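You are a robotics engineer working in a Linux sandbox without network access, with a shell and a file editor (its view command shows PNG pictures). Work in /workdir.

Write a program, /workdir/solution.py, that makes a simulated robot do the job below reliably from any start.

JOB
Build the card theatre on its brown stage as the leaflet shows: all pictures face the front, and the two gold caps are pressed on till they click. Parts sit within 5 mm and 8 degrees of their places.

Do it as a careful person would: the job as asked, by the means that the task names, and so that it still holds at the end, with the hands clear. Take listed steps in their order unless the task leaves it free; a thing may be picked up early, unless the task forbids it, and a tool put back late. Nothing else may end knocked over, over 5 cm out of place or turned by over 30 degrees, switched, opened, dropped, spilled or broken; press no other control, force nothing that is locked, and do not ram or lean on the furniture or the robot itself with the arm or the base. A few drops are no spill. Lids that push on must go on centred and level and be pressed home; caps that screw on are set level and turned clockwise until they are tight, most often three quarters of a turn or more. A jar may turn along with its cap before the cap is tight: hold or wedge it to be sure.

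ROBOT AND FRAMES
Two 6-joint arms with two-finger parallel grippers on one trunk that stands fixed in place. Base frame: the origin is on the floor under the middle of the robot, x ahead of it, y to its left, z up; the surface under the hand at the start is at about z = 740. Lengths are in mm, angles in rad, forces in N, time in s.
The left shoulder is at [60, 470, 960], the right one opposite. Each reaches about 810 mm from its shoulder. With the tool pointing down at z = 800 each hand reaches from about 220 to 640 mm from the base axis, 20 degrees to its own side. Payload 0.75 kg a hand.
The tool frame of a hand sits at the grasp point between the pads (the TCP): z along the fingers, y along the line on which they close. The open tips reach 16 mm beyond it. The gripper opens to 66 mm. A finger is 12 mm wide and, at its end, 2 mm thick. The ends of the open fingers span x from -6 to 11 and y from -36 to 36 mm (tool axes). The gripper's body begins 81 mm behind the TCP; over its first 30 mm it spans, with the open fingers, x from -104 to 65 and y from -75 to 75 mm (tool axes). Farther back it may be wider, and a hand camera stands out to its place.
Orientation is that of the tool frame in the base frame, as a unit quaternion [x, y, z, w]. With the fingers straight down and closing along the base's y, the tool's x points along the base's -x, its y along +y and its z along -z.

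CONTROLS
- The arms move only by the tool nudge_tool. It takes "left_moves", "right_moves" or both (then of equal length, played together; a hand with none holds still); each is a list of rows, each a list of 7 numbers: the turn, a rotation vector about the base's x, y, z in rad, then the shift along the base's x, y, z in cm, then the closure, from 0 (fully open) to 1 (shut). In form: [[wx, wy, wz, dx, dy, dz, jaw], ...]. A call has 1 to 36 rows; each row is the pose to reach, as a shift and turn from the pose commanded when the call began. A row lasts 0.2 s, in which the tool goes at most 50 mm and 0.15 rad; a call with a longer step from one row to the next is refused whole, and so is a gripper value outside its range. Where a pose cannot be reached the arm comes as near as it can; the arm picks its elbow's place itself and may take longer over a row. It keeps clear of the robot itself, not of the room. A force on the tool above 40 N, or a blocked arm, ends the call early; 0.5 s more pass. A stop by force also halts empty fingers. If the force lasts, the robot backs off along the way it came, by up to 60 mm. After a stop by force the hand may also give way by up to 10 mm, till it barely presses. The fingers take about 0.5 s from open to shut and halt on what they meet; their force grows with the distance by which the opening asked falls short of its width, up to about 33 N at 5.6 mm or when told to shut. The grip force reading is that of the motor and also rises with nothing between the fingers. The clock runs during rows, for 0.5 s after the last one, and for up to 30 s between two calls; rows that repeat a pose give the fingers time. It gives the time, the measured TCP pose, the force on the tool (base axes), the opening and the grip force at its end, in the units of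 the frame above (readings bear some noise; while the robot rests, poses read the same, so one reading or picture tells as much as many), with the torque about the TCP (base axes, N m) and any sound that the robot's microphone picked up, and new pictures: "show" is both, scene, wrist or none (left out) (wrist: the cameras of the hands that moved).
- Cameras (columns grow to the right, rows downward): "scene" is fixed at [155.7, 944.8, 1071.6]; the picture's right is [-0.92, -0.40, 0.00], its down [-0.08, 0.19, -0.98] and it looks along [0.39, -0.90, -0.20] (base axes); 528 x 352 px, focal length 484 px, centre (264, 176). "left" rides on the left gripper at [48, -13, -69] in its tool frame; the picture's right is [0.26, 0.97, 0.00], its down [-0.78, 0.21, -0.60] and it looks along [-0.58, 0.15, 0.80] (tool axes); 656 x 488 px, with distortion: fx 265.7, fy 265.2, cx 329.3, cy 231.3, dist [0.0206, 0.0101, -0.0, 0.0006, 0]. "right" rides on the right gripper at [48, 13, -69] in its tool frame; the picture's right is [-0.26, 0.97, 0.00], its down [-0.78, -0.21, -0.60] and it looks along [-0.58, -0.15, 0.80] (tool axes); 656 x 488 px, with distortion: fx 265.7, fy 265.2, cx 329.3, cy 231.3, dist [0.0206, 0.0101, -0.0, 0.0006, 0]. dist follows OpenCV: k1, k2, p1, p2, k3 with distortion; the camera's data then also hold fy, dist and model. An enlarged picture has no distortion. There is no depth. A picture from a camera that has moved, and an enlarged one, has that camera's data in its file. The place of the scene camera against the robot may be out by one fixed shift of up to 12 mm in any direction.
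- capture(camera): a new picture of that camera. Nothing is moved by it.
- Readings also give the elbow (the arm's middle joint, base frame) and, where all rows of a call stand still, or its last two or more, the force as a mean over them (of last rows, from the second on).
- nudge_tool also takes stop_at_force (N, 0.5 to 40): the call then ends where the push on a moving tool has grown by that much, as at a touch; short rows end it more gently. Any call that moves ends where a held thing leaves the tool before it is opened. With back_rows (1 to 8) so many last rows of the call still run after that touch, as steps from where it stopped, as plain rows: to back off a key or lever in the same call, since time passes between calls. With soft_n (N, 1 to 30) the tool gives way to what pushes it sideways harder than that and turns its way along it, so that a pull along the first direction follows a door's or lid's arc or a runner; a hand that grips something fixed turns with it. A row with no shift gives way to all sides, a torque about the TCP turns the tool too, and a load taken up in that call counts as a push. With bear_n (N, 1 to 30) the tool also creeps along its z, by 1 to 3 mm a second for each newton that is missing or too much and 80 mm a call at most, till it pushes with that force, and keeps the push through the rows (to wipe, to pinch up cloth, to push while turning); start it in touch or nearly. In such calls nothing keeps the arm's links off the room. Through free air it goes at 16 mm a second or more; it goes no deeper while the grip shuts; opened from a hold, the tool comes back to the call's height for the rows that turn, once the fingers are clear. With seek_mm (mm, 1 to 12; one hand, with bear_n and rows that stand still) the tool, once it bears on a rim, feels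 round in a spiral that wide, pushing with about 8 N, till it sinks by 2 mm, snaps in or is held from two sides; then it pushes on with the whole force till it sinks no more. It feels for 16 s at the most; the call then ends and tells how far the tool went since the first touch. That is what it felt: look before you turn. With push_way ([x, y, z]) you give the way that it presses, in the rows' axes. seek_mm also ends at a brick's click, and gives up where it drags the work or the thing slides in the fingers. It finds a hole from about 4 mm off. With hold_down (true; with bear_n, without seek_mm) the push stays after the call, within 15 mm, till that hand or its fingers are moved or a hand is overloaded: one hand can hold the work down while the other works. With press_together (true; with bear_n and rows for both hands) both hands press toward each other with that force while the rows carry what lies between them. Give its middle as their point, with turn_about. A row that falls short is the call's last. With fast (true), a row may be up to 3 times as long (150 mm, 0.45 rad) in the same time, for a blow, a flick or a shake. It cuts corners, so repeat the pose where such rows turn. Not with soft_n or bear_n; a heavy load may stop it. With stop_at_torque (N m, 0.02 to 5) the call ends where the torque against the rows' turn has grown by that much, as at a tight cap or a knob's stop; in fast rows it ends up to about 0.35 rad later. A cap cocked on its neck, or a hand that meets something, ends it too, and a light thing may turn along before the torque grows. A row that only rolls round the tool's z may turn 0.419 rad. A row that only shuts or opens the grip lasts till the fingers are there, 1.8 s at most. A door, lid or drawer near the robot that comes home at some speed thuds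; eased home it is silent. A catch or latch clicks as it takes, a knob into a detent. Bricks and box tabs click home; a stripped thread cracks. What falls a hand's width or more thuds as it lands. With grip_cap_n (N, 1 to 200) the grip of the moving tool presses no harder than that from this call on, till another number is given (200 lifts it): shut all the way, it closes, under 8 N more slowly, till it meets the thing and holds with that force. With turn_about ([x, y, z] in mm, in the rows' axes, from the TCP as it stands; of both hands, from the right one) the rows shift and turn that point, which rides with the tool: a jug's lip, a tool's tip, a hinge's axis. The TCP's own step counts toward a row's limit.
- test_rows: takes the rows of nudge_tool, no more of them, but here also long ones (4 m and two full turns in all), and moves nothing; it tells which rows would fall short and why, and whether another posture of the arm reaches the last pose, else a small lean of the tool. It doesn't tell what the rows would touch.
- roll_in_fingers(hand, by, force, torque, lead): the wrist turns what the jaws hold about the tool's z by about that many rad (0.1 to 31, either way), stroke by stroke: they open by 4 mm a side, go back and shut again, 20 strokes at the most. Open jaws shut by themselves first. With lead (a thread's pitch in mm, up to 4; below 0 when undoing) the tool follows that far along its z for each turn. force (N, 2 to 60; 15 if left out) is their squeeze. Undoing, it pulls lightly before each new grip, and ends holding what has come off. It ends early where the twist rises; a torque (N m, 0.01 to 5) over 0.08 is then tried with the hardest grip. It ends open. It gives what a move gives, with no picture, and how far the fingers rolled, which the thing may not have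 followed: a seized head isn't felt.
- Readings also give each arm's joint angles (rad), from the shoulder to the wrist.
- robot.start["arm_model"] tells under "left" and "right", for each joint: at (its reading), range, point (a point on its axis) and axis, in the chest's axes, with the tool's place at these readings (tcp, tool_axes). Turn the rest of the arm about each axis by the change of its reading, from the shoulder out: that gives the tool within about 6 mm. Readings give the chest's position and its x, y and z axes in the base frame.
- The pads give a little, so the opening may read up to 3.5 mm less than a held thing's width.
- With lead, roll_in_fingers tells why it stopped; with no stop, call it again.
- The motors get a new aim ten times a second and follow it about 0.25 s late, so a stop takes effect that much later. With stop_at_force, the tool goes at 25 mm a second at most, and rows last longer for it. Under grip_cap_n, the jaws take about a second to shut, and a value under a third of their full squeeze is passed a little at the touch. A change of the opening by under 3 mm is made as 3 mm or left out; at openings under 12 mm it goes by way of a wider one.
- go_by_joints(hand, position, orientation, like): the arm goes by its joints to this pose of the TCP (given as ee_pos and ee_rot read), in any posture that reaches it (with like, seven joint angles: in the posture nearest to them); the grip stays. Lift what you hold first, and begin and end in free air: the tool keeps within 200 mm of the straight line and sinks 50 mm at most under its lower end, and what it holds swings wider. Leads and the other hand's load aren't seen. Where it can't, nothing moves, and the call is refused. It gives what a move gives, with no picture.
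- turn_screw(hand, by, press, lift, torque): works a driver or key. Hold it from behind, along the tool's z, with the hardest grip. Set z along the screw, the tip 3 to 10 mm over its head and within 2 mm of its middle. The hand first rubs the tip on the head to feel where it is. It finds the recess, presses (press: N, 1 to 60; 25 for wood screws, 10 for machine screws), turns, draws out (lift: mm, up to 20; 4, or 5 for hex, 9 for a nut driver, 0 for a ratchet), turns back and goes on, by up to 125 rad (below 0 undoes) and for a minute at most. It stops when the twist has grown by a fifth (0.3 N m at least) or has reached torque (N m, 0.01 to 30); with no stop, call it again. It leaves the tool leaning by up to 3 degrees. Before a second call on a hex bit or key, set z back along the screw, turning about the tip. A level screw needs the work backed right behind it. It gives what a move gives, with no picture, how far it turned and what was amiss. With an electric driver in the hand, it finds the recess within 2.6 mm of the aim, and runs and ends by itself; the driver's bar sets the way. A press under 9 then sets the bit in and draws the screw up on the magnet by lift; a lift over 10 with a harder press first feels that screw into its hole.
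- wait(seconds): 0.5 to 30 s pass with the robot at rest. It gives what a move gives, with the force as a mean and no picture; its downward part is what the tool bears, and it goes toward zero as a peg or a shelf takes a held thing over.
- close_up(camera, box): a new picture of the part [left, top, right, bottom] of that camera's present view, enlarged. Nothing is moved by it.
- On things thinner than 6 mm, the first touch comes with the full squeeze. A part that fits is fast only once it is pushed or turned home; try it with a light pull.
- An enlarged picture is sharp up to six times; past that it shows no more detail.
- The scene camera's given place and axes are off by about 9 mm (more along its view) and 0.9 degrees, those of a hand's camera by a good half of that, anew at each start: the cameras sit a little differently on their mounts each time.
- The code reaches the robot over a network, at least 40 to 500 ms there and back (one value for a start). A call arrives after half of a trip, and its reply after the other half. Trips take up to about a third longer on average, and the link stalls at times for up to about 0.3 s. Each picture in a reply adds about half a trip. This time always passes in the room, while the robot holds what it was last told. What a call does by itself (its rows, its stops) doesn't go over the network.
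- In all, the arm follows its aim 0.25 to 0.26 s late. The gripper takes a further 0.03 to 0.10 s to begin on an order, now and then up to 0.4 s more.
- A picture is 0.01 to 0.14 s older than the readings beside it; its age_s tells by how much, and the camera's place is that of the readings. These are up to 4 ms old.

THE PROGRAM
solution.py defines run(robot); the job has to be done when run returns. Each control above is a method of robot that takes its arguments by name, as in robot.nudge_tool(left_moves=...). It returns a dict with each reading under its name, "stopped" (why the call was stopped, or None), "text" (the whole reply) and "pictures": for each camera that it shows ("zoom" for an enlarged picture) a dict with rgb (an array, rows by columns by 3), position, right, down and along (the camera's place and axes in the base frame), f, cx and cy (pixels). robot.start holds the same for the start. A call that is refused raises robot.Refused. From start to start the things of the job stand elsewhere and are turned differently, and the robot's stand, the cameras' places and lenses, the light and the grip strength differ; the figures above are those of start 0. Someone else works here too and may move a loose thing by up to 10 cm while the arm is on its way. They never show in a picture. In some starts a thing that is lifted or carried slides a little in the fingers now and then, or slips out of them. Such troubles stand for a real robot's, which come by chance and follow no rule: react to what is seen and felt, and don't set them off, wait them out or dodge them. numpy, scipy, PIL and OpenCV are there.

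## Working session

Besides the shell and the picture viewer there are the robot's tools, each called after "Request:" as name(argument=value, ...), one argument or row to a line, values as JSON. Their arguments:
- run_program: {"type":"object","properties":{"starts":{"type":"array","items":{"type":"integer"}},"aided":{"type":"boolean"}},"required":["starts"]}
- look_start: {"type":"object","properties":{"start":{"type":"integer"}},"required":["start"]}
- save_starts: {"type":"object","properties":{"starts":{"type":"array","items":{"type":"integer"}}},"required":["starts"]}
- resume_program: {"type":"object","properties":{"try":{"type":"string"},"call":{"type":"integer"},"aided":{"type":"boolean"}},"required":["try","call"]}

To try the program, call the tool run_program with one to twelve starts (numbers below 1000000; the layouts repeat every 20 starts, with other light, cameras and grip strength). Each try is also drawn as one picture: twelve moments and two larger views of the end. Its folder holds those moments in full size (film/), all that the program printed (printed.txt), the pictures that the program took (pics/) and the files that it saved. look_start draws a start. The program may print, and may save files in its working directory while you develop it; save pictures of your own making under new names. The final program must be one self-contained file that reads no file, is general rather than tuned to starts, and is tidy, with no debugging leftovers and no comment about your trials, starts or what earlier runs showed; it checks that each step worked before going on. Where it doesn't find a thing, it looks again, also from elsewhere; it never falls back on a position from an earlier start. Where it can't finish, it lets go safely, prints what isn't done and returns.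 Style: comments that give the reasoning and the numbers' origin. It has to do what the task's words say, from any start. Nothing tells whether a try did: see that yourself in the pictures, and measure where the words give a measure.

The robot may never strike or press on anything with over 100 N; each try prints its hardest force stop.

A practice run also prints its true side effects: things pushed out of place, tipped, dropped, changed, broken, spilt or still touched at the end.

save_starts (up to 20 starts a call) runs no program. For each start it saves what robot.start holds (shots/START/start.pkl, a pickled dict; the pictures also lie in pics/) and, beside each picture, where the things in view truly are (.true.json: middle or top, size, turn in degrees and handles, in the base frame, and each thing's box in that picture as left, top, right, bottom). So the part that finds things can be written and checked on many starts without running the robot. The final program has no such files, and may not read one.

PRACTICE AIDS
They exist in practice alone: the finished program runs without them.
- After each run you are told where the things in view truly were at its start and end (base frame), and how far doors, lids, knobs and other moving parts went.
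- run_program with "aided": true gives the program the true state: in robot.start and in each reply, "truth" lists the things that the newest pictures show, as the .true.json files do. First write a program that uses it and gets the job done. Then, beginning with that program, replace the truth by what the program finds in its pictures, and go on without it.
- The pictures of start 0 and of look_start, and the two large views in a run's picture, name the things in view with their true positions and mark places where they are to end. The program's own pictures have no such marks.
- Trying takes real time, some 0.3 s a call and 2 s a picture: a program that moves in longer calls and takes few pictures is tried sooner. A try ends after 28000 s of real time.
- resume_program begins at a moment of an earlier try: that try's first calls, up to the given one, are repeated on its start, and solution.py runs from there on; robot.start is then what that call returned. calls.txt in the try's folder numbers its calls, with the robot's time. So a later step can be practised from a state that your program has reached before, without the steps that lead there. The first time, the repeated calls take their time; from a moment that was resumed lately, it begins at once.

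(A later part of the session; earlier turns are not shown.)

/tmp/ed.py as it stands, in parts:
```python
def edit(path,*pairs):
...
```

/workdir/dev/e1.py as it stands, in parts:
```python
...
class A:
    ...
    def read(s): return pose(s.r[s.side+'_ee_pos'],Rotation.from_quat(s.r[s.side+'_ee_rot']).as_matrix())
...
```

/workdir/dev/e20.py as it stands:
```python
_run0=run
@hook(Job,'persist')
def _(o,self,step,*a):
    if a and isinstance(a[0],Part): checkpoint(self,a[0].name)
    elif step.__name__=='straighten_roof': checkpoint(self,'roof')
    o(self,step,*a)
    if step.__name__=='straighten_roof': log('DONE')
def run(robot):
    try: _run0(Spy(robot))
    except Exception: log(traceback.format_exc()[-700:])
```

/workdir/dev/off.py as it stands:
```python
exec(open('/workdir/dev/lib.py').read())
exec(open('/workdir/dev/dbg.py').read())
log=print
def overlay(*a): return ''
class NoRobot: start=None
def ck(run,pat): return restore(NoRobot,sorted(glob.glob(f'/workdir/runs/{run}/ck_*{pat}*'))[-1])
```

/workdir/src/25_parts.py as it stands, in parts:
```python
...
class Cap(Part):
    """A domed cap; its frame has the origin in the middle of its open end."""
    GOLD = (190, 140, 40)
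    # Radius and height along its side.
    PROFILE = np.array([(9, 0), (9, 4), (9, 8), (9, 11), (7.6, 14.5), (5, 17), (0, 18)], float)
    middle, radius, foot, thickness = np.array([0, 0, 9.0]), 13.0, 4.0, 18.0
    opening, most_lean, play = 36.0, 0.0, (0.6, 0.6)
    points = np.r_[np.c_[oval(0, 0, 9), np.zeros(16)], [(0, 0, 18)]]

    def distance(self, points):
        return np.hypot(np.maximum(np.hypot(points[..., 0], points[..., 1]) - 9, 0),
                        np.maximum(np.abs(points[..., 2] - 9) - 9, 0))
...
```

```bash
cd /workdir && sed -i 's/\bfs\b/files/g' dev/c8.py && (python3 dev/c8.py 0 & python3 dev/c8.py 1; wait)
```

```text
((150, 115, 50), 'else') [0.58, 0.5, 0.43, 0.42, 0.41, 0.4, 0.39, 0.38]
((150, 115, 50), 'mat') [1.0, 0.97, 0.97, 0.97, 0.97, 0.95, 0.95, 0.95, 0.95, 0.92, 0.91, 0.9, 0.86, 0.85, 0.85, 0.85, 0.84, 0.84, 0.83, 0.83, 0.78, 0.77, 0.75, 0.74, 0.73, 0.71, 0.64]
((190, 140, 40), 'else') [0.48, 0.4, 0.39, 0.38, 0.38, 0.35, 0.35, 0.31]
((190, 140, 40), 'mat') [1.0, 0.97, 0.97, 0.97, 0.97, 0.96, 0.95, 0.95, 0.95, 0.94, 0.92, 0.9, 0.89, 0.88, 0.85, 0.84, 0.83, 0.81, 0.81, 0.79, 0.78, 0.76, 0.76, 0.75, 0.72, 0.7, 0.62]
((150, 115, 50), 'else') [0.52, 0.5, 0.5, 0.44, 0.44, 0.43, 0.43, 0.42]
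((150, 115, 50), 'mat') [1.0, 1.0, 0.97, 0.95, 0.95, 0.95, 0.93, 0.93, 0.92, 0.91, 0.88, 0.87, 0.87, 0.87, 0.84, 0.83, 0.82, 0.82, 0.81, 0.79, 0.79, 0.79, 0.78, 0.77, 0.76, 0.74, 0.72]
((190, 140, 40), 'else') [0.45, 0.44, 0.4, 0.4, 0.38, 0.36, 0.36, 0.35]
((190, 140, 40), 'mat') [1.0, 1.0, 0.97, 0.97, 0.95, 0.95, 0.95, 0.93, 0.93, 0.91, 0.88, 0.87, 0.87, 0.87, 0.85, 0.85, 0.84, 0.83, 0.83, 0.82, 0.82, 0.79, 0.79, 0.78, 0.77, 0.77, 0.68]
```

```bash
cd /workdir && python3 - <<'E'
exec(open('/workdir/dev/ed.py').read())
edit('src/25_parts.py',("    GOLD = (190, 140, 40)\n","    # Its colour at the outline, where the gold mirrors the surroundings.\n    GOLD = (150, 115, 50)\n"))
E
dev/build.sh dev/dbg.py dev/trace.py dev/e20.py; df -h /workdir | tail -1
```

```text
2278 solution.py
/dev/vda        252G  8.8G   73G  11% /
```

Request:
run_program(
  starts=[63,64,72,82,83,102,60,71,75],
)

```text
start 63: the program ran to its end; ended at 1299 s after 869 calls; force stops 0; side effects: none; picture: runs/059_start63/film.png
truly, at the start (base frame, mm): blue waves card middle [490.0, 352.0, 775.0], turned -90.0 degrees; teal waves card middle [490.0, -177.0, 779.0], turned -90.0 degrees; duck figure middle [490.0, 239.0, 790.0], turned -90.0 degrees; frog figure middle [490.0, -257.0, 787.0], turned -90.0 degrees; boat figure middle [490.0, -317.0, 797.0], turned -90.0 degrees; reeds card middle [545.0, 247.0, 800.0], turned -90.0 degrees; reeds card middle [545.0, -177.0, 800.0], turned -90.0 degrees; blossom tree middle [543.0, 347.0, 808.0], turned -90.0 degrees; autumn tree middle [543.0, -277.0, 808.0], turned -90.0 degrees; backdrop middle [708.0, 307.0, 827.0], turned -90.0 degrees; curtain arch middle [713.0, -237.0, 827.0], turned -90.0 degrees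; roof rail middle [600.0, 307.0, 773.0], turned -90.0 degrees; roof rail middle [600.0, -237.0, 773.0], turned -90.0 degrees; purple bunting card middle [655.0, 307.0, 779.0], turned -90.0 degrees; cream bunting card middle [655.0, -237.0, 779.0], turned -90.0 degrees; footlight cap middle [475.0, 119.0, 765.0], turned -90.0 degrees
truly, at the end (base frame, mm): blue waves card middle [589.0, 35.0, 776.0], turned -90.0 degrees; teal waves card middle [652.0, 36.0, 780.0], turned -90.0 degrees; duck figure middle [610.0, 55.0, 791.0], turned -90.0 degrees; frog figure middle [610.0, 6.0, 788.0], turned -90.0 degrees; boat figure middle [671.0, 27.0, 798.0], turned -90.0 degrees; reeds card middle [631.0, 94.0, 801.0], turned -90.0 degrees; reeds card middle [631.0, -23.0, 801.0], turned -90.0 degrees; blossom tree middle [673.0, 86.0, 809.0], turned -90.0 degrees; autumn tree middle [673.0, -23.0, 809.0], turned -90.0 degrees; backdrop middle [694.0, 36.0, 828.0], turned -90.0 degrees; curtain arch middle [568.0, 35.0, 828.0], turned -90.0 degrees; roof rail middle [630.0, 114.0, 891.0], turned 0.0 degrees; roof rail middle [631.0, -42.0, 891.0], turned -179.0 degrees; purple bunting card middle [652.0, 35.0, 892.0], turned -90.0 degrees; cream bunting card middle [610.0, 36.0, 892.0], turned -90.0 degrees; footlight cap middle [541.0, 71.0, 776.0], turned -90.0 degrees
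Trying again: the left hand missed the left reeds
Trying again: something is in the left hand's way
Trying again: the cream bunting stands farther aside than it seemed
The theatre is built.

start 64: the program ran to its end; ended at 1149 s after 815 calls; force stops 0; side effects: none; picture: runs/059_start64/film.png
truly, at the start (base frame, mm): blue waves card middle [490.0, 352.0, 775.0], turned -90.0 degrees; teal waves card middle [490.0, -177.0, 779.0], turned -90.0 degrees; duck figure middle [490.0, 239.0, 790.0], turned -90.0 degrees; frog figure middle [490.0, -257.0, 787.0], turned -90.0 degrees; boat figure middle [490.0, -317.0, 797.0], turned -90.0 degrees; reeds card middle [545.0, 247.0, 800.0], turned -90.0 degrees; reeds card middle [545.0, -177.0, 800.0], turned -90.0 degrees; blossom tree middle [543.0, 347.0, 808.0], turned -90.0 degrees; autumn tree middle [543.0, -277.0, 808.0], turned -90.0 degrees; backdrop middle [708.0, 307.0, 827.0], turned -90.0 degrees; curtain arch middle [713.0, -237.0, 827.0], turned -90.0 degrees; roof rail middle [600.0, 307.0, 773.0], turned -90.0 degrees; roof rail middle [600.0, -237.0, 773.0], turned -90.0 degrees; purple bunting card middle [655.0, 307.0, 779.0], turned -90.0 degrees; cream bunting card middle [655.0, -237.0, 779.0], turned -90.0 degrees; footlight cap middle [476.0, 68.0, 765.0], turned 57.0 degrees
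truly, at the end (base frame, mm): blue waves card middle [589.0, 36.0, 776.0], turned -90.0 degrees; teal waves card middle [652.0, 35.0, 780.0], turned -90.0 degrees; duck figure middle [609.0, 56.0, 791.0], turned -90.0 degrees; frog figure middle [610.0, 6.0, 788.0], turned -90.0 degrees; boat figure middle [671.0, 28.0, 798.0], turned -90.0 degrees; reeds card middle [630.0, 94.0, 801.0], turned -90.0 degrees; reeds card middle [632.0, -22.0, 801.0], turned -90.0 degrees; blossom tree middle [670.0, 86.0, 809.0], turned -90.0 degrees; autumn tree middle [670.0, -22.0, 809.0], turned -90.0 degrees; backdrop middle [694.0, 36.0, 828.0], turned -90.0 degrees; curtain arch middle [568.0, 36.0, 828.0], turned -90.0 degrees; roof rail middle [631.0, 114.0, 891.0], turned 0.0 degrees; roof rail middle [631.0, -42.0, 891.0], turned 180.0 degrees; purple bunting card middle [652.0, 35.0, 892.0], turned -90.0 degrees; cream bunting card middle [610.0, 37.0, 892.0], turned -90.0 degrees; footlight cap middle [540.0, 71.0, 776.0], turned 57.0 degrees
Trying again: the cream bunting has shifted in the fingers
The theatre is built.

start 72: the program ran to its end; ended at 1293 s after 769 calls; force stops 0; side effects: none; picture: runs/059_start72/film.png
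truly, at the start (base frame, mm): blue waves card middle [490.0, 352.0, 775.0], turned -90.0 degrees; teal waves card middle [490.0, -177.0, 779.0], turned -90.0 degrees; duck figure middle [490.0, 239.0, 790.0], turned -90.0 degrees; frog figure middle [490.0, -257.0, 787.0], turned -90.0 degrees; boat figure middle [490.0, -317.0, 797.0], turned -90.0 degrees; reeds card middle [545.0, 247.0, 800.0], turned -90.0 degrees; reeds card middle [545.0, -177.0, 800.0], turned -90.0 degrees; blossom tree middle [543.0, 347.0, 808.0], turned -90.0 degrees; autumn tree middle [543.0, -277.0, 808.0], turned -90.0 degrees; backdrop middle [708.0, 307.0, 827.0], turned -90.0 degrees; curtain arch middle [713.0, -237.0, 827.0], turned -90.0 degrees; roof rail middle [600.0, 307.0, 773.0], turned -90.0 degrees; roof rail middle [600.0, -237.0, 773.0], turned -90.0 degrees; purple bunting card middle [655.0, 307.0, 779.0], turned -90.0 degrees; cream bunting card middle [655.0, -237.0, 779.0], turned -90.0 degrees; footlight cap middle [460.0, 75.0, 765.0], turned -153.0 degrees
truly, at the end (base frame, mm): blue waves card middle [589.0, 36.0, 776.0], turned -90.0 degrees; teal waves card middle [652.0, 36.0, 780.0], turned -90.0 degrees; duck figure middle [610.0, 56.0, 791.0], turned -90.0 degrees; frog figure middle [609.0, 5.0, 788.0], turned -90.0 degrees; boat figure middle [671.0, 28.0, 798.0], turned -90.0 degrees; reeds card middle [631.0, 94.0, 801.0], turned -90.0 degrees; reeds card middle [630.0, -23.0, 801.0], turned -90.0 degrees; blossom tree middle [671.0, 85.0, 809.0], turned -90.0 degrees; autumn tree middle [674.0, -22.0, 809.0], turned -90.0 degrees; backdrop middle [694.0, 36.0, 828.0], turned -90.0 degrees; curtain arch middle [568.0, 36.0, 828.0], turned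 -90.0 degrees; roof rail middle [631.0, 114.0, 891.0], turned 0.0 degrees; roof rail middle [631.0, -42.0, 891.0], turned -180.0 degrees; purple bunting card middle [652.0, 34.0, 892.0], turned -90.0 degrees; cream bunting card middle [610.0, 36.0, 892.0], turned -90.0 degrees; footlight cap middle [541.0, 71.0, 776.0], turned -155.0 degrees
Trying again: the backdrop has shifted in the fingers
The theatre is built.

start 82: the program ran to its end; ended at 1302 s after 956 calls; force stops 1, the hardest at 40 N; side effects: none; picture: runs/059_start82/film.png
truly, at the start (base frame, mm): blue waves card middle [490.0, 252.0, 775.0], turned -90.0 degrees; teal waves card middle [490.0, -277.0, 779.0], turned -90.0 degrees; duck figure middle [490.0, 140.0, 790.0], turned -90.0 degrees; frog figure middle [490.0, -357.0, 787.0], turned -90.0 degrees; boat figure middle [490.0, -417.0, 797.0], turned -90.0 degrees; reeds card middle [545.0, 147.0, 800.0], turned -90.0 degrees; reeds card middle [545.0, -277.0, 800.0], turned -90.0 degrees; blossom tree middle [543.0, 247.0, 808.0], turned -90.0 degrees; autumn tree middle [544.0, -377.0, 808.0], turned -90.0 degrees; backdrop middle [708.0, 207.0, 827.0], turned -90.0 degrees; curtain arch middle [713.0, -337.0, 827.0], turned -90.0 degrees; roof rail middle [600.0, 207.0, 773.0], turned -90.0 degrees; roof rail middle [600.0, -337.0, 773.0], turned -90.0 degrees; purple bunting card middle [655.0, 207.0, 779.0], turned -90.0 degrees; cream bunting card middle [655.0, -337.0, 779.0], turned -90.0 degrees; footlight cap middle [460.0, 27.0, 765.0], turned 95.0 degrees
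truly, at the end (base frame, mm): blue waves card middle [589.0, -63.0, 776.0], turned -90.0 degrees; teal waves card middle [652.0, -64.0, 780.0], turned -90.0 degrees; duck figure middle [610.0, -44.0, 791.0], turned -90.0 degrees; frog figure middle [610.0, -93.0, 788.0], turned -90.0 degrees; boat figure middle [673.0, -73.0, 798.0], turned -90.0 degrees; reeds card middle [631.0, -6.0, 801.0], turned -90.0 degrees; reeds card middle [631.0, -122.0, 801.0], turned -90.0 degrees; blossom tree middle [671.0, -14.0, 809.0], turned -90.0 degrees; autumn tree middle [671.0, -122.0, 809.0], turned -90.0 degrees; backdrop middle [694.0, -64.0, 828.0], turned -90.0 degrees; curtain arch middle [568.0, -64.0, 828.0], turned -90.0 degrees; roof rail middle [631.0, 14.0, 891.0], turned 0.0 degrees; roof rail middle [631.0, -142.0, 891.0], turned -180.0 degrees; purple bunting card middle [652.0, -64.0, 892.0], turned -90.0 degrees; cream bunting card middle [610.0, -65.0, 892.0], turned -90.0 degrees; footlight cap middle [541.0, -29.0, 776.0], turned 86.0 degrees
Trying again: the right cap doesn't click
Trying again: the left cap doesn't click
Trying again: the cream bunting has shifted in the fingers
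The theatre is built.

start 83: the program ran to its end; ended at 1290 s after 760 calls; force stops 0; side effects: none; picture: runs/059_start83/film.png
truly, at the start (base frame, mm): blue waves card middle [490.0, 352.0, 775.0], turned -90.0 degrees; teal waves card middle [490.0, -177.0, 779.0], turned -90.0 degrees; duck figure middle [490.0, 239.0, 790.0], turned -90.0 degrees; frog figure middle [490.0, -257.0, 787.0], turned -90.0 degrees; boat figure middle [490.0, -317.0, 797.0], turned -90.0 degrees; reeds card middle [545.0, 247.0, 800.0], turned -90.0 degrees; reeds card middle [545.0, -177.0, 800.0], turned -90.0 degrees; blossom tree middle [543.0, 347.0, 808.0], turned -90.0 degrees; autumn tree middle [543.0, -277.0, 808.0], turned -90.0 degrees; backdrop middle [708.0, 307.0, 827.0], turned -90.0 degrees; curtain arch middle [713.0, -237.0, 827.0], turned -90.0 degrees; roof rail middle [600.0, 307.0, 773.0], turned -90.0 degrees; roof rail middle [600.0, -237.0, 773.0], turned -90.0 degrees; purple bunting card middle [655.0, 307.0, 779.0], turned -90.0 degrees; cream bunting card middle [655.0, -237.0, 779.0], turned -90.0 degrees; footlight cap middle [475.0, 119.0, 765.0], turned -90.0 degrees
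truly, at the end (base frame, mm): blue waves card middle [589.0, 35.0, 776.0], turned -90.0 degrees; teal waves card middle [652.0, 36.0, 780.0], turned -90.0 degrees; duck figure middle [610.0, 55.0, 791.0], turned -90.0 degrees; frog figure middle [610.0, 6.0, 788.0], turned -90.0 degrees; boat figure middle [671.0, 28.0, 798.0], turned -90.0 degrees; reeds card middle [631.0, 93.0, 801.0], turned -90.0 degrees; reeds card middle [631.0, -22.0, 801.0], turned -90.0 degrees; blossom tree middle [671.0, 85.0, 809.0], turned -90.0 degrees; autumn tree middle [671.0, -23.0, 809.0], turned -90.0 degrees; backdrop middle [691.0, 36.0, 828.0], turned -90.0 degrees; curtain arch middle [643.0, -344.0, 779.0], turned -109.0 degrees; roof rail middle [600.0, 307.0, 773.0], turned -90.0 degrees; roof rail middle [600.0, -237.0, 773.0], turned -90.0 degrees; purple bunting card middle [655.0, 307.0, 779.0], turned -90.0 degrees; cream bunting card middle [655.0, -237.0, 779.0], turned -90.0 degrees; footlight cap middle [541.0, 70.0, 776.0], turned -90.0 degrees
Trying again: the right cap is no longer where it was
Trying again: the right arm was stopped
Trying again: the arch isn't to be seen
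Trying again: the arch isn't to be seen
Trying again: the arch isn't to be seen
Stopped, because the arch isn't to be seen. Not done: arch, right rail, left rail, purple bunting, cream bunting.

start 102: the program ran to its end; ended at 1121 s after 780 calls; force stops 0; side effects: none; picture: runs/059_start102/film.png
truly, at the start (base frame, mm): blue waves card middle [490.0, 252.0, 775.0], turned -90.0 degrees; teal waves card middle [490.0, -277.0, 779.0], turned -90.0 degrees; duck figure middle [490.0, 140.0, 790.0], turned -90.0 degrees; frog figure middle [490.0, -357.0, 787.0], turned -90.0 degrees; boat figure middle [490.0, -417.0, 797.0], turned -90.0 degrees; reeds card middle [545.0, 147.0, 800.0], turned -90.0 degrees; reeds card middle [545.0, -277.0, 800.0], turned -90.0 degrees; blossom tree middle [543.0, 247.0, 808.0], turned -90.0 degrees; autumn tree middle [544.0, -377.0, 808.0], turned -90.0 degrees; backdrop middle [708.0, 207.0, 827.0], turned -90.0 degrees; curtain arch middle [713.0, -337.0, 827.0], turned -90.0 degrees; roof rail middle [600.0, 207.0, 773.0], turned -90.0 degrees; roof rail middle [600.0, -337.0, 773.0], turned -90.0 degrees; purple bunting card middle [655.0, 207.0, 779.0], turned -90.0 degrees; cream bunting card middle [655.0, -337.0, 779.0], turned -90.0 degrees; footlight cap middle [460.0, 27.0, 765.0], turned 95.0 degrees
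truly, at the end (base frame, mm): blue waves card middle [588.0, -64.0, 776.0], turned -90.0 degrees; teal waves card middle [651.0, -64.0, 780.0], turned -90.0 degrees; duck figure middle [609.0, -44.0, 791.0], turned -90.0 degrees; frog figure middle [609.0, -94.0, 788.0], turned -90.0 degrees; boat figure middle [672.0, -73.0, 798.0], turned -90.0 degrees; reeds card middle [629.0, -6.0, 801.0], turned -90.0 degrees; reeds card middle [630.0, -122.0, 801.0], turned -90.0 degrees; blossom tree middle [671.0, -14.0, 809.0], turned -90.0 degrees; autumn tree middle [672.0, -123.0, 809.0], turned -90.0 degrees; backdrop middle [694.0, -65.0, 828.0], turned -90.0 degrees; curtain arch middle [568.0, -64.0, 828.0], turned -90.0 degrees; roof rail middle [631.0, 13.0, 891.0], turned 0.0 degrees; roof rail middle [630.0, -143.0, 891.0], turned 180.0 degrees; purple bunting card middle [652.0, -64.0, 892.0], turned -90.0 degrees; cream bunting card middle [610.0, -64.0, 892.0], turned -90.0 degrees; footlight cap middle [541.0, -29.0, 776.0], turned 92.0 degrees
The theatre is built.

start 60: the program ran to its end; ended at 1155 s after 771 calls; force stops 0; side effects: none; picture: runs/059_start60/film.png
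truly, at the start (base frame, mm): blue waves card middle [440.0, 402.0, 775.0], turned -90.0 degrees; teal waves card middle [440.0, -127.0, 779.0], turned -90.0 degrees; duck figure middle [440.0, 290.0, 790.0], turned -90.0 degrees; frog figure middle [440.0, -207.0, 787.0], turned -90.0 degrees; boat figure middle [440.0, -267.0, 797.0], turned -90.0 degrees; reeds card middle [495.0, 297.0, 800.0], turned -90.0 degrees; reeds card middle [495.0, -127.0, 800.0], turned -90.0 degrees; blossom tree middle [493.0, 397.0, 808.0], turned -90.0 degrees; autumn tree middle [494.0, -227.0, 808.0], turned -90.0 degrees; backdrop middle [658.0, 357.0, 827.0], turned -90.0 degrees; curtain arch middle [663.0, -187.0, 827.0], turned -90.0 degrees; roof rail middle [550.0, 357.0, 773.0], turned -90.0 degrees; roof rail middle [550.0, -187.0, 773.0], turned -90.0 degrees; purple bunting card middle [605.0, 357.0, 779.0], turned -90.0 degrees; cream bunting card middle [605.0, -187.0, 779.0], turned -90.0 degrees; footlight cap middle [407.0, 178.0, 765.0], turned -80.0 degrees
truly, at the end (base frame, mm): blue waves card middle [538.0, 84.0, 776.0], turned -90.0 degrees; teal waves card middle [601.0, 85.0, 780.0], turned -90.0 degrees; duck figure middle [559.0, 104.0, 791.0], turned -90.0 degrees; frog figure middle [559.0, 55.0, 788.0], turned -90.0 degrees; boat figure middle [622.0, 77.0, 798.0], turned -90.0 degrees; reeds card middle [580.0, 143.0, 801.0], turned -90.0 degrees; reeds card middle [580.0, 27.0, 801.0], turned -90.0 degrees; blossom tree middle [620.0, 134.0, 809.0], turned -90.0 degrees; autumn tree middle [624.0, 27.0, 809.0], turned -90.0 degrees; backdrop middle [643.0, 85.0, 828.0], turned -90.0 degrees; curtain arch middle [517.0, 85.0, 828.0],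 turned -90.0 degrees; roof rail middle [580.0, 163.0, 892.0], turned 0.0 degrees; roof rail middle [580.0, 7.0, 891.0], turned -180.0 degrees; purple bunting card middle [601.0, 84.0, 892.0], turned -90.0 degrees; cream bunting card middle [559.0, 85.0, 892.0], turned -90.0 degrees; footlight cap middle [490.0, 120.0, 776.0], turned -81.0 degrees
Trying again: the left cap is no longer where it was
The theatre is built.

start 71: the program ran to its end; ended at 1161 s after 766 calls; force stops 0; side effects: none; picture: runs/059_start71/film.png
truly, at the start (base frame, mm): blue waves card middle [440.0, 252.0, 775.0], turned -90.0 degrees; teal waves card middle [440.0, -277.0, 779.0], turned -90.0 degrees; duck figure middle [440.0, 139.0, 790.0], turned -90.0 degrees; frog figure middle [440.0, -357.0, 787.0], turned -90.0 degrees; boat figure middle [440.0, -417.0, 797.0], turned -90.0 degrees; reeds card middle [495.0, 147.0, 800.0], turned -90.0 degrees; reeds card middle [495.0, -277.0, 800.0], turned -90.0 degrees; blossom tree middle [493.0, 247.0, 808.0], turned -90.0 degrees; autumn tree middle [493.0, -377.0, 808.0], turned -90.0 degrees; backdrop middle [658.0, 207.0, 827.0], turned -90.0 degrees; curtain arch middle [663.0, -337.0, 827.0], turned -90.0 degrees; roof rail middle [550.0, 207.0, 773.0], turned -90.0 degrees; roof rail middle [550.0, -337.0, 773.0], turned -90.0 degrees; purple bunting card middle [605.0, 207.0, 779.0], turned -90.0 degrees; cream bunting card middle [605.0, -337.0, 779.0], turned -90.0 degrees; footlight cap middle [417.0, -22.0, 765.0], turned 55.0 degrees
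truly, at the end (base frame, mm): blue waves card middle [538.0, -65.0, 776.0], turned -90.0 degrees; teal waves card middle [601.0, -65.0, 780.0], turned -90.0 degrees; duck figure middle [559.0, -45.0, 791.0], turned -89.0 degrees; frog figure middle [559.0, -95.0, 788.0], turned -90.0 degrees; boat figure middle [622.0, -73.0, 798.0], turned -90.0 degrees; reeds card middle [580.0, -7.0, 801.0], turned -90.0 degrees; reeds card middle [580.0, -123.0, 801.0], turned -90.0 degrees; blossom tree middle [621.0, -15.0, 809.0], turned -90.0 degrees; autumn tree middle [620.0, -123.0, 809.0], turned -90.0 degrees; backdrop middle [643.0, -64.0, 828.0], turned -90.0 degrees; curtain arch middle [517.0, -64.0, 828.0], turned -90.0 degrees; roof rail middle [580.0, 14.0, 891.0], turned 0.0 degrees; roof rail middle [580.0, -142.0, 891.0], turned 180.0 degrees; purple bunting card middle [601.0, -64.0, 892.0], turned -90.0 degrees; cream bunting card middle [559.0, -65.0, 892.0], turned -90.0 degrees; footlight cap middle [490.0, -30.0, 776.0], turned 54.0 degrees
Trying again: the left hand missed the left reeds
Trying again: the left hand missed the left reeds
Trying again: the left hand missed the left reeds
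Trying again: the left hand missed the left reeds
The theatre is built.

start 75: the program ran to its end; ended at 953 s after 699 calls; force stops 0; side effects: none; picture: runs/059_start75/film.png
truly, at the start (base frame, mm): blue waves card middle [440.0, 352.0, 775.0], turned -90.0 degrees; teal waves card middle [440.0, -177.0, 779.0], turned -90.0 degrees; duck figure middle [440.0, 240.0, 790.0], turned -90.0 degrees; frog figure middle [440.0, -257.0, 787.0], turned -90.0 degrees; boat figure middle [440.0, -317.0, 797.0], turned -90.0 degrees; reeds card middle [495.0, 247.0, 800.0], turned -90.0 degrees; reeds card middle [495.0, -177.0, 800.0], turned -90.0 degrees; blossom tree middle [493.0, 347.0, 808.0], turned -90.0 degrees; autumn tree middle [494.0, -277.0, 808.0], turned -90.0 degrees; backdrop middle [658.0, 307.0, 827.0], turned -90.0 degrees; curtain arch middle [663.0, -237.0, 827.0], turned -90.0 degrees; roof rail middle [550.0, 307.0, 773.0], turned -90.0 degrees; roof rail middle [550.0, -237.0, 773.0], turned -90.0 degrees; purple bunting card middle [605.0, 307.0, 779.0], turned -90.0 degrees; cream bunting card middle [605.0, -237.0, 779.0], turned -90.0 degrees; footlight cap middle [425.0, 119.0, 765.0], turned -90.0 degrees
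truly, at the end (base frame, mm): blue waves card middle [539.0, 36.0, 776.0], turned -90.0 degrees; teal waves card middle [602.0, 36.0, 780.0], turned -90.0 degrees; duck figure middle [560.0, 55.0, 791.0], turned -90.0 degrees; frog figure middle [560.0, 6.0, 788.0], turned -90.0 degrees; boat figure middle [623.0, 27.0, 798.0], turned -90.0 degrees; reeds card middle [581.0, 93.0, 801.0], turned -90.0 degrees; reeds card middle [581.0, -22.0, 801.0], turned -90.0 degrees; blossom tree middle [625.0, 85.0, 809.0], turned -90.0 degrees; autumn tree middle [622.0, -22.0, 809.0], turned -90.0 degrees; backdrop middle [636.0, 366.0, 788.0], turned -90.0 degrees; curtain arch middle [663.0, -237.0, 827.0], turned -90.0 degrees; roof rail middle [550.0, 307.0, 773.0], turned -90.0 degrees; roof rail middle [550.0, -237.0, 773.0], turned -90.0 degrees; purple bunting card middle [604.0, 307.0, 779.0], turned -90.0 degrees; cream bunting card middle [605.0, -237.0, 779.0], turned -90.0 degrees; footlight cap middle [491.0, 71.0, 776.0], turned -91.0 degrees
Trying again: the left arm was stopped
Trying again: the backdrop isn't to be seen
Trying again: the backdrop isn't to be seen
Trying again: the backdrop isn't to be seen
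Stopped, because the backdrop isn't to be seen. Not done: backdrop, arch, right rail, left rail, purple bunting, cream bunting.
```

```bash
cd /workdir && ls && ls runs 2>/dev/null | tail -20; wc -l src/*; cat dev/seg.sh; cat dev/build.sh
```

```text
dev
pics
runs
shots
solution.py
src
start0
053_start55
053_start58
053_start62
054_start43
055_start43
056_start43
057_start43
058_start10
058_start13
058_start6
058_start8
059_start102
059_start60
059_start63
059_start64
059_start71
059_start72
059_start75
059_start82
059_start83
   121 src/10_geometry.py
   139 src/20_kit.py
   311 src/25_parts.py
   248 src/30_vision.py
   110 src/40_arm.py
   167 src/45_hand.py
   436 src/50_scene.py
   137 src/55_plan.py
   450 src/60_job.py
  2119 total
#!/bin/bash
# dev/seg.sh RUN_START 'part' [grep -E pattern] [cols]
awk -v p="== $2" 'index($0,"==")==1{on=index($0,p)==1} on' /workdir/runs/$1/log.txt | grep -E "${3:-.}" | sed -E 's/  */ /g; s/\[ /[/g' | cut -c1-${4:-140}
#!/bin/bash
# dev/build.sh [extra.py ...]: src modules + extra files -> solution.py
cd /workdir && cat src/*.py "$@" > solution.py && python3 -m py_compile solution.py && rm -rf __pycache__ && wc -l solution.py
```

```bash
cd /workdir && dev/seg.sh 059_start83 arch '==|stand|steer|jaw|SETB|\^|!!' 200 | head -80
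```

```text
== arch r t56 (-86,126) a16 L0 c534 t956 real1261
 stand arch #97 549 1.00 [-0.1 1.5 0.6 0.3 0.6 0.1]
 jaw r 22.0 [1. -0.4 -0.5 -0.2 -0.3 0. ] c539 t968 gap 21.8 F [-3.0, 0.2, 0.1]
 steer r True 0 [0.6 1.1 -0.2 0.2 -0.2 -0. ] s587 c540 t971 gap 21.8 F [-1.5, -1.3, 2.3]
 steer r False 4 [1.2 -0.9 -0. -0.2 -0.1 -0.3] s592 c545 t979 gap 21.8 F [11.6, -0.5, -4.6]
 jaw r 0 [-1.9 2.9 5.1 -0.4 -0.3 0.8] c546 t981 gap 4.1 F [-10.7, -0.6, -2.0]
 ^ [1.1 -83.7 137.3] g3.8 s592 [1 -1 -7]
 ^ [2.5 -83.8 150.4] g2.5 s594 [5 0 -2]
 ^ [0.4 -84.1 154.5] g1.3 s592 [16 1 -2]
 !! c550 989.2 stopped in row 10 (right hand): the held thing left the tool; the commanded pose is now the measured one []
SETBACK the right arm was stopped c550 move < go_straight < rise < take < fetch < build < persist < run < run < <module> < _run_c
 jaw l 65.9 [0. 0.2 0.3 0.1 -0. -0. ] c553 t993 gap 65.9 F [-9.7, 2.7, -1.7]
 jaw r 15.0 [0. -0. 0.1 -0. -0.1 0. ] c557 t998 gap 15.0 F [-2.6, 0.6, -0.5]
SETBACK the arch isn't to be seen c600 find < build < persist < run < run < <module> < _run_code < _run_module_as_main
 jaw l 65.9 [0. -0. 0.1 -0. -0. -0. ] c603 t1068 gap 65.9 F [3.3, -0.6, 0.1]
 jaw r 15.0 [0.2 0. 0.2 0. -0. -0. ] c607 t1073 gap 15.0 F [-0.5, -2.1, -1.8]
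SETBACK the arch isn't to be seen c650 find < build < persist < run < run < <module> < _run_code < _run_module_as_main
 jaw l 65.9 [-0.1 -0.1 0. -0.1 -0. 0. ] c653 t1138 gap 65.9 F [0.2, -0.6, -0.1]
 jaw r 15.0 [0.1 0. 0.2 0. -0. 0. ] c657 t1142 gap 15.0 F [-2.0, -0.2, -0.8]
SETBACK the arch isn't to be seen c700 find < build < persist < run < run < <module> < _run_code < _run_module_as_main
 jaw l 65.9 [0. -0.1 0.3 -0. -0. -0. ] c703 t1208 gap 65.9 F [-4.1, 1.6, -0.9]
 jaw r 15.0 [0.1 0.1 0.1 0. -0.1 0. ] c707 t1213 gap 15.0 F [3.9, 2.1, 0.6]
SETBACK the arch isn't to be seen c750 find < build < persist < run < run < <module> < _run_code < _run_module_as_main
 jaw l 65.9 [0.3 -0.5 0.3 -0.2 -0.1 0. ] c753 t1279 gap 65.9 F [0.1, 0.3, -2.0]
 jaw r 15.0 [0.1 0. 0.2 0. -0. -0. ] c757 t1283 gap 15.0 F [-1.1, -0.6, -1.5]
```

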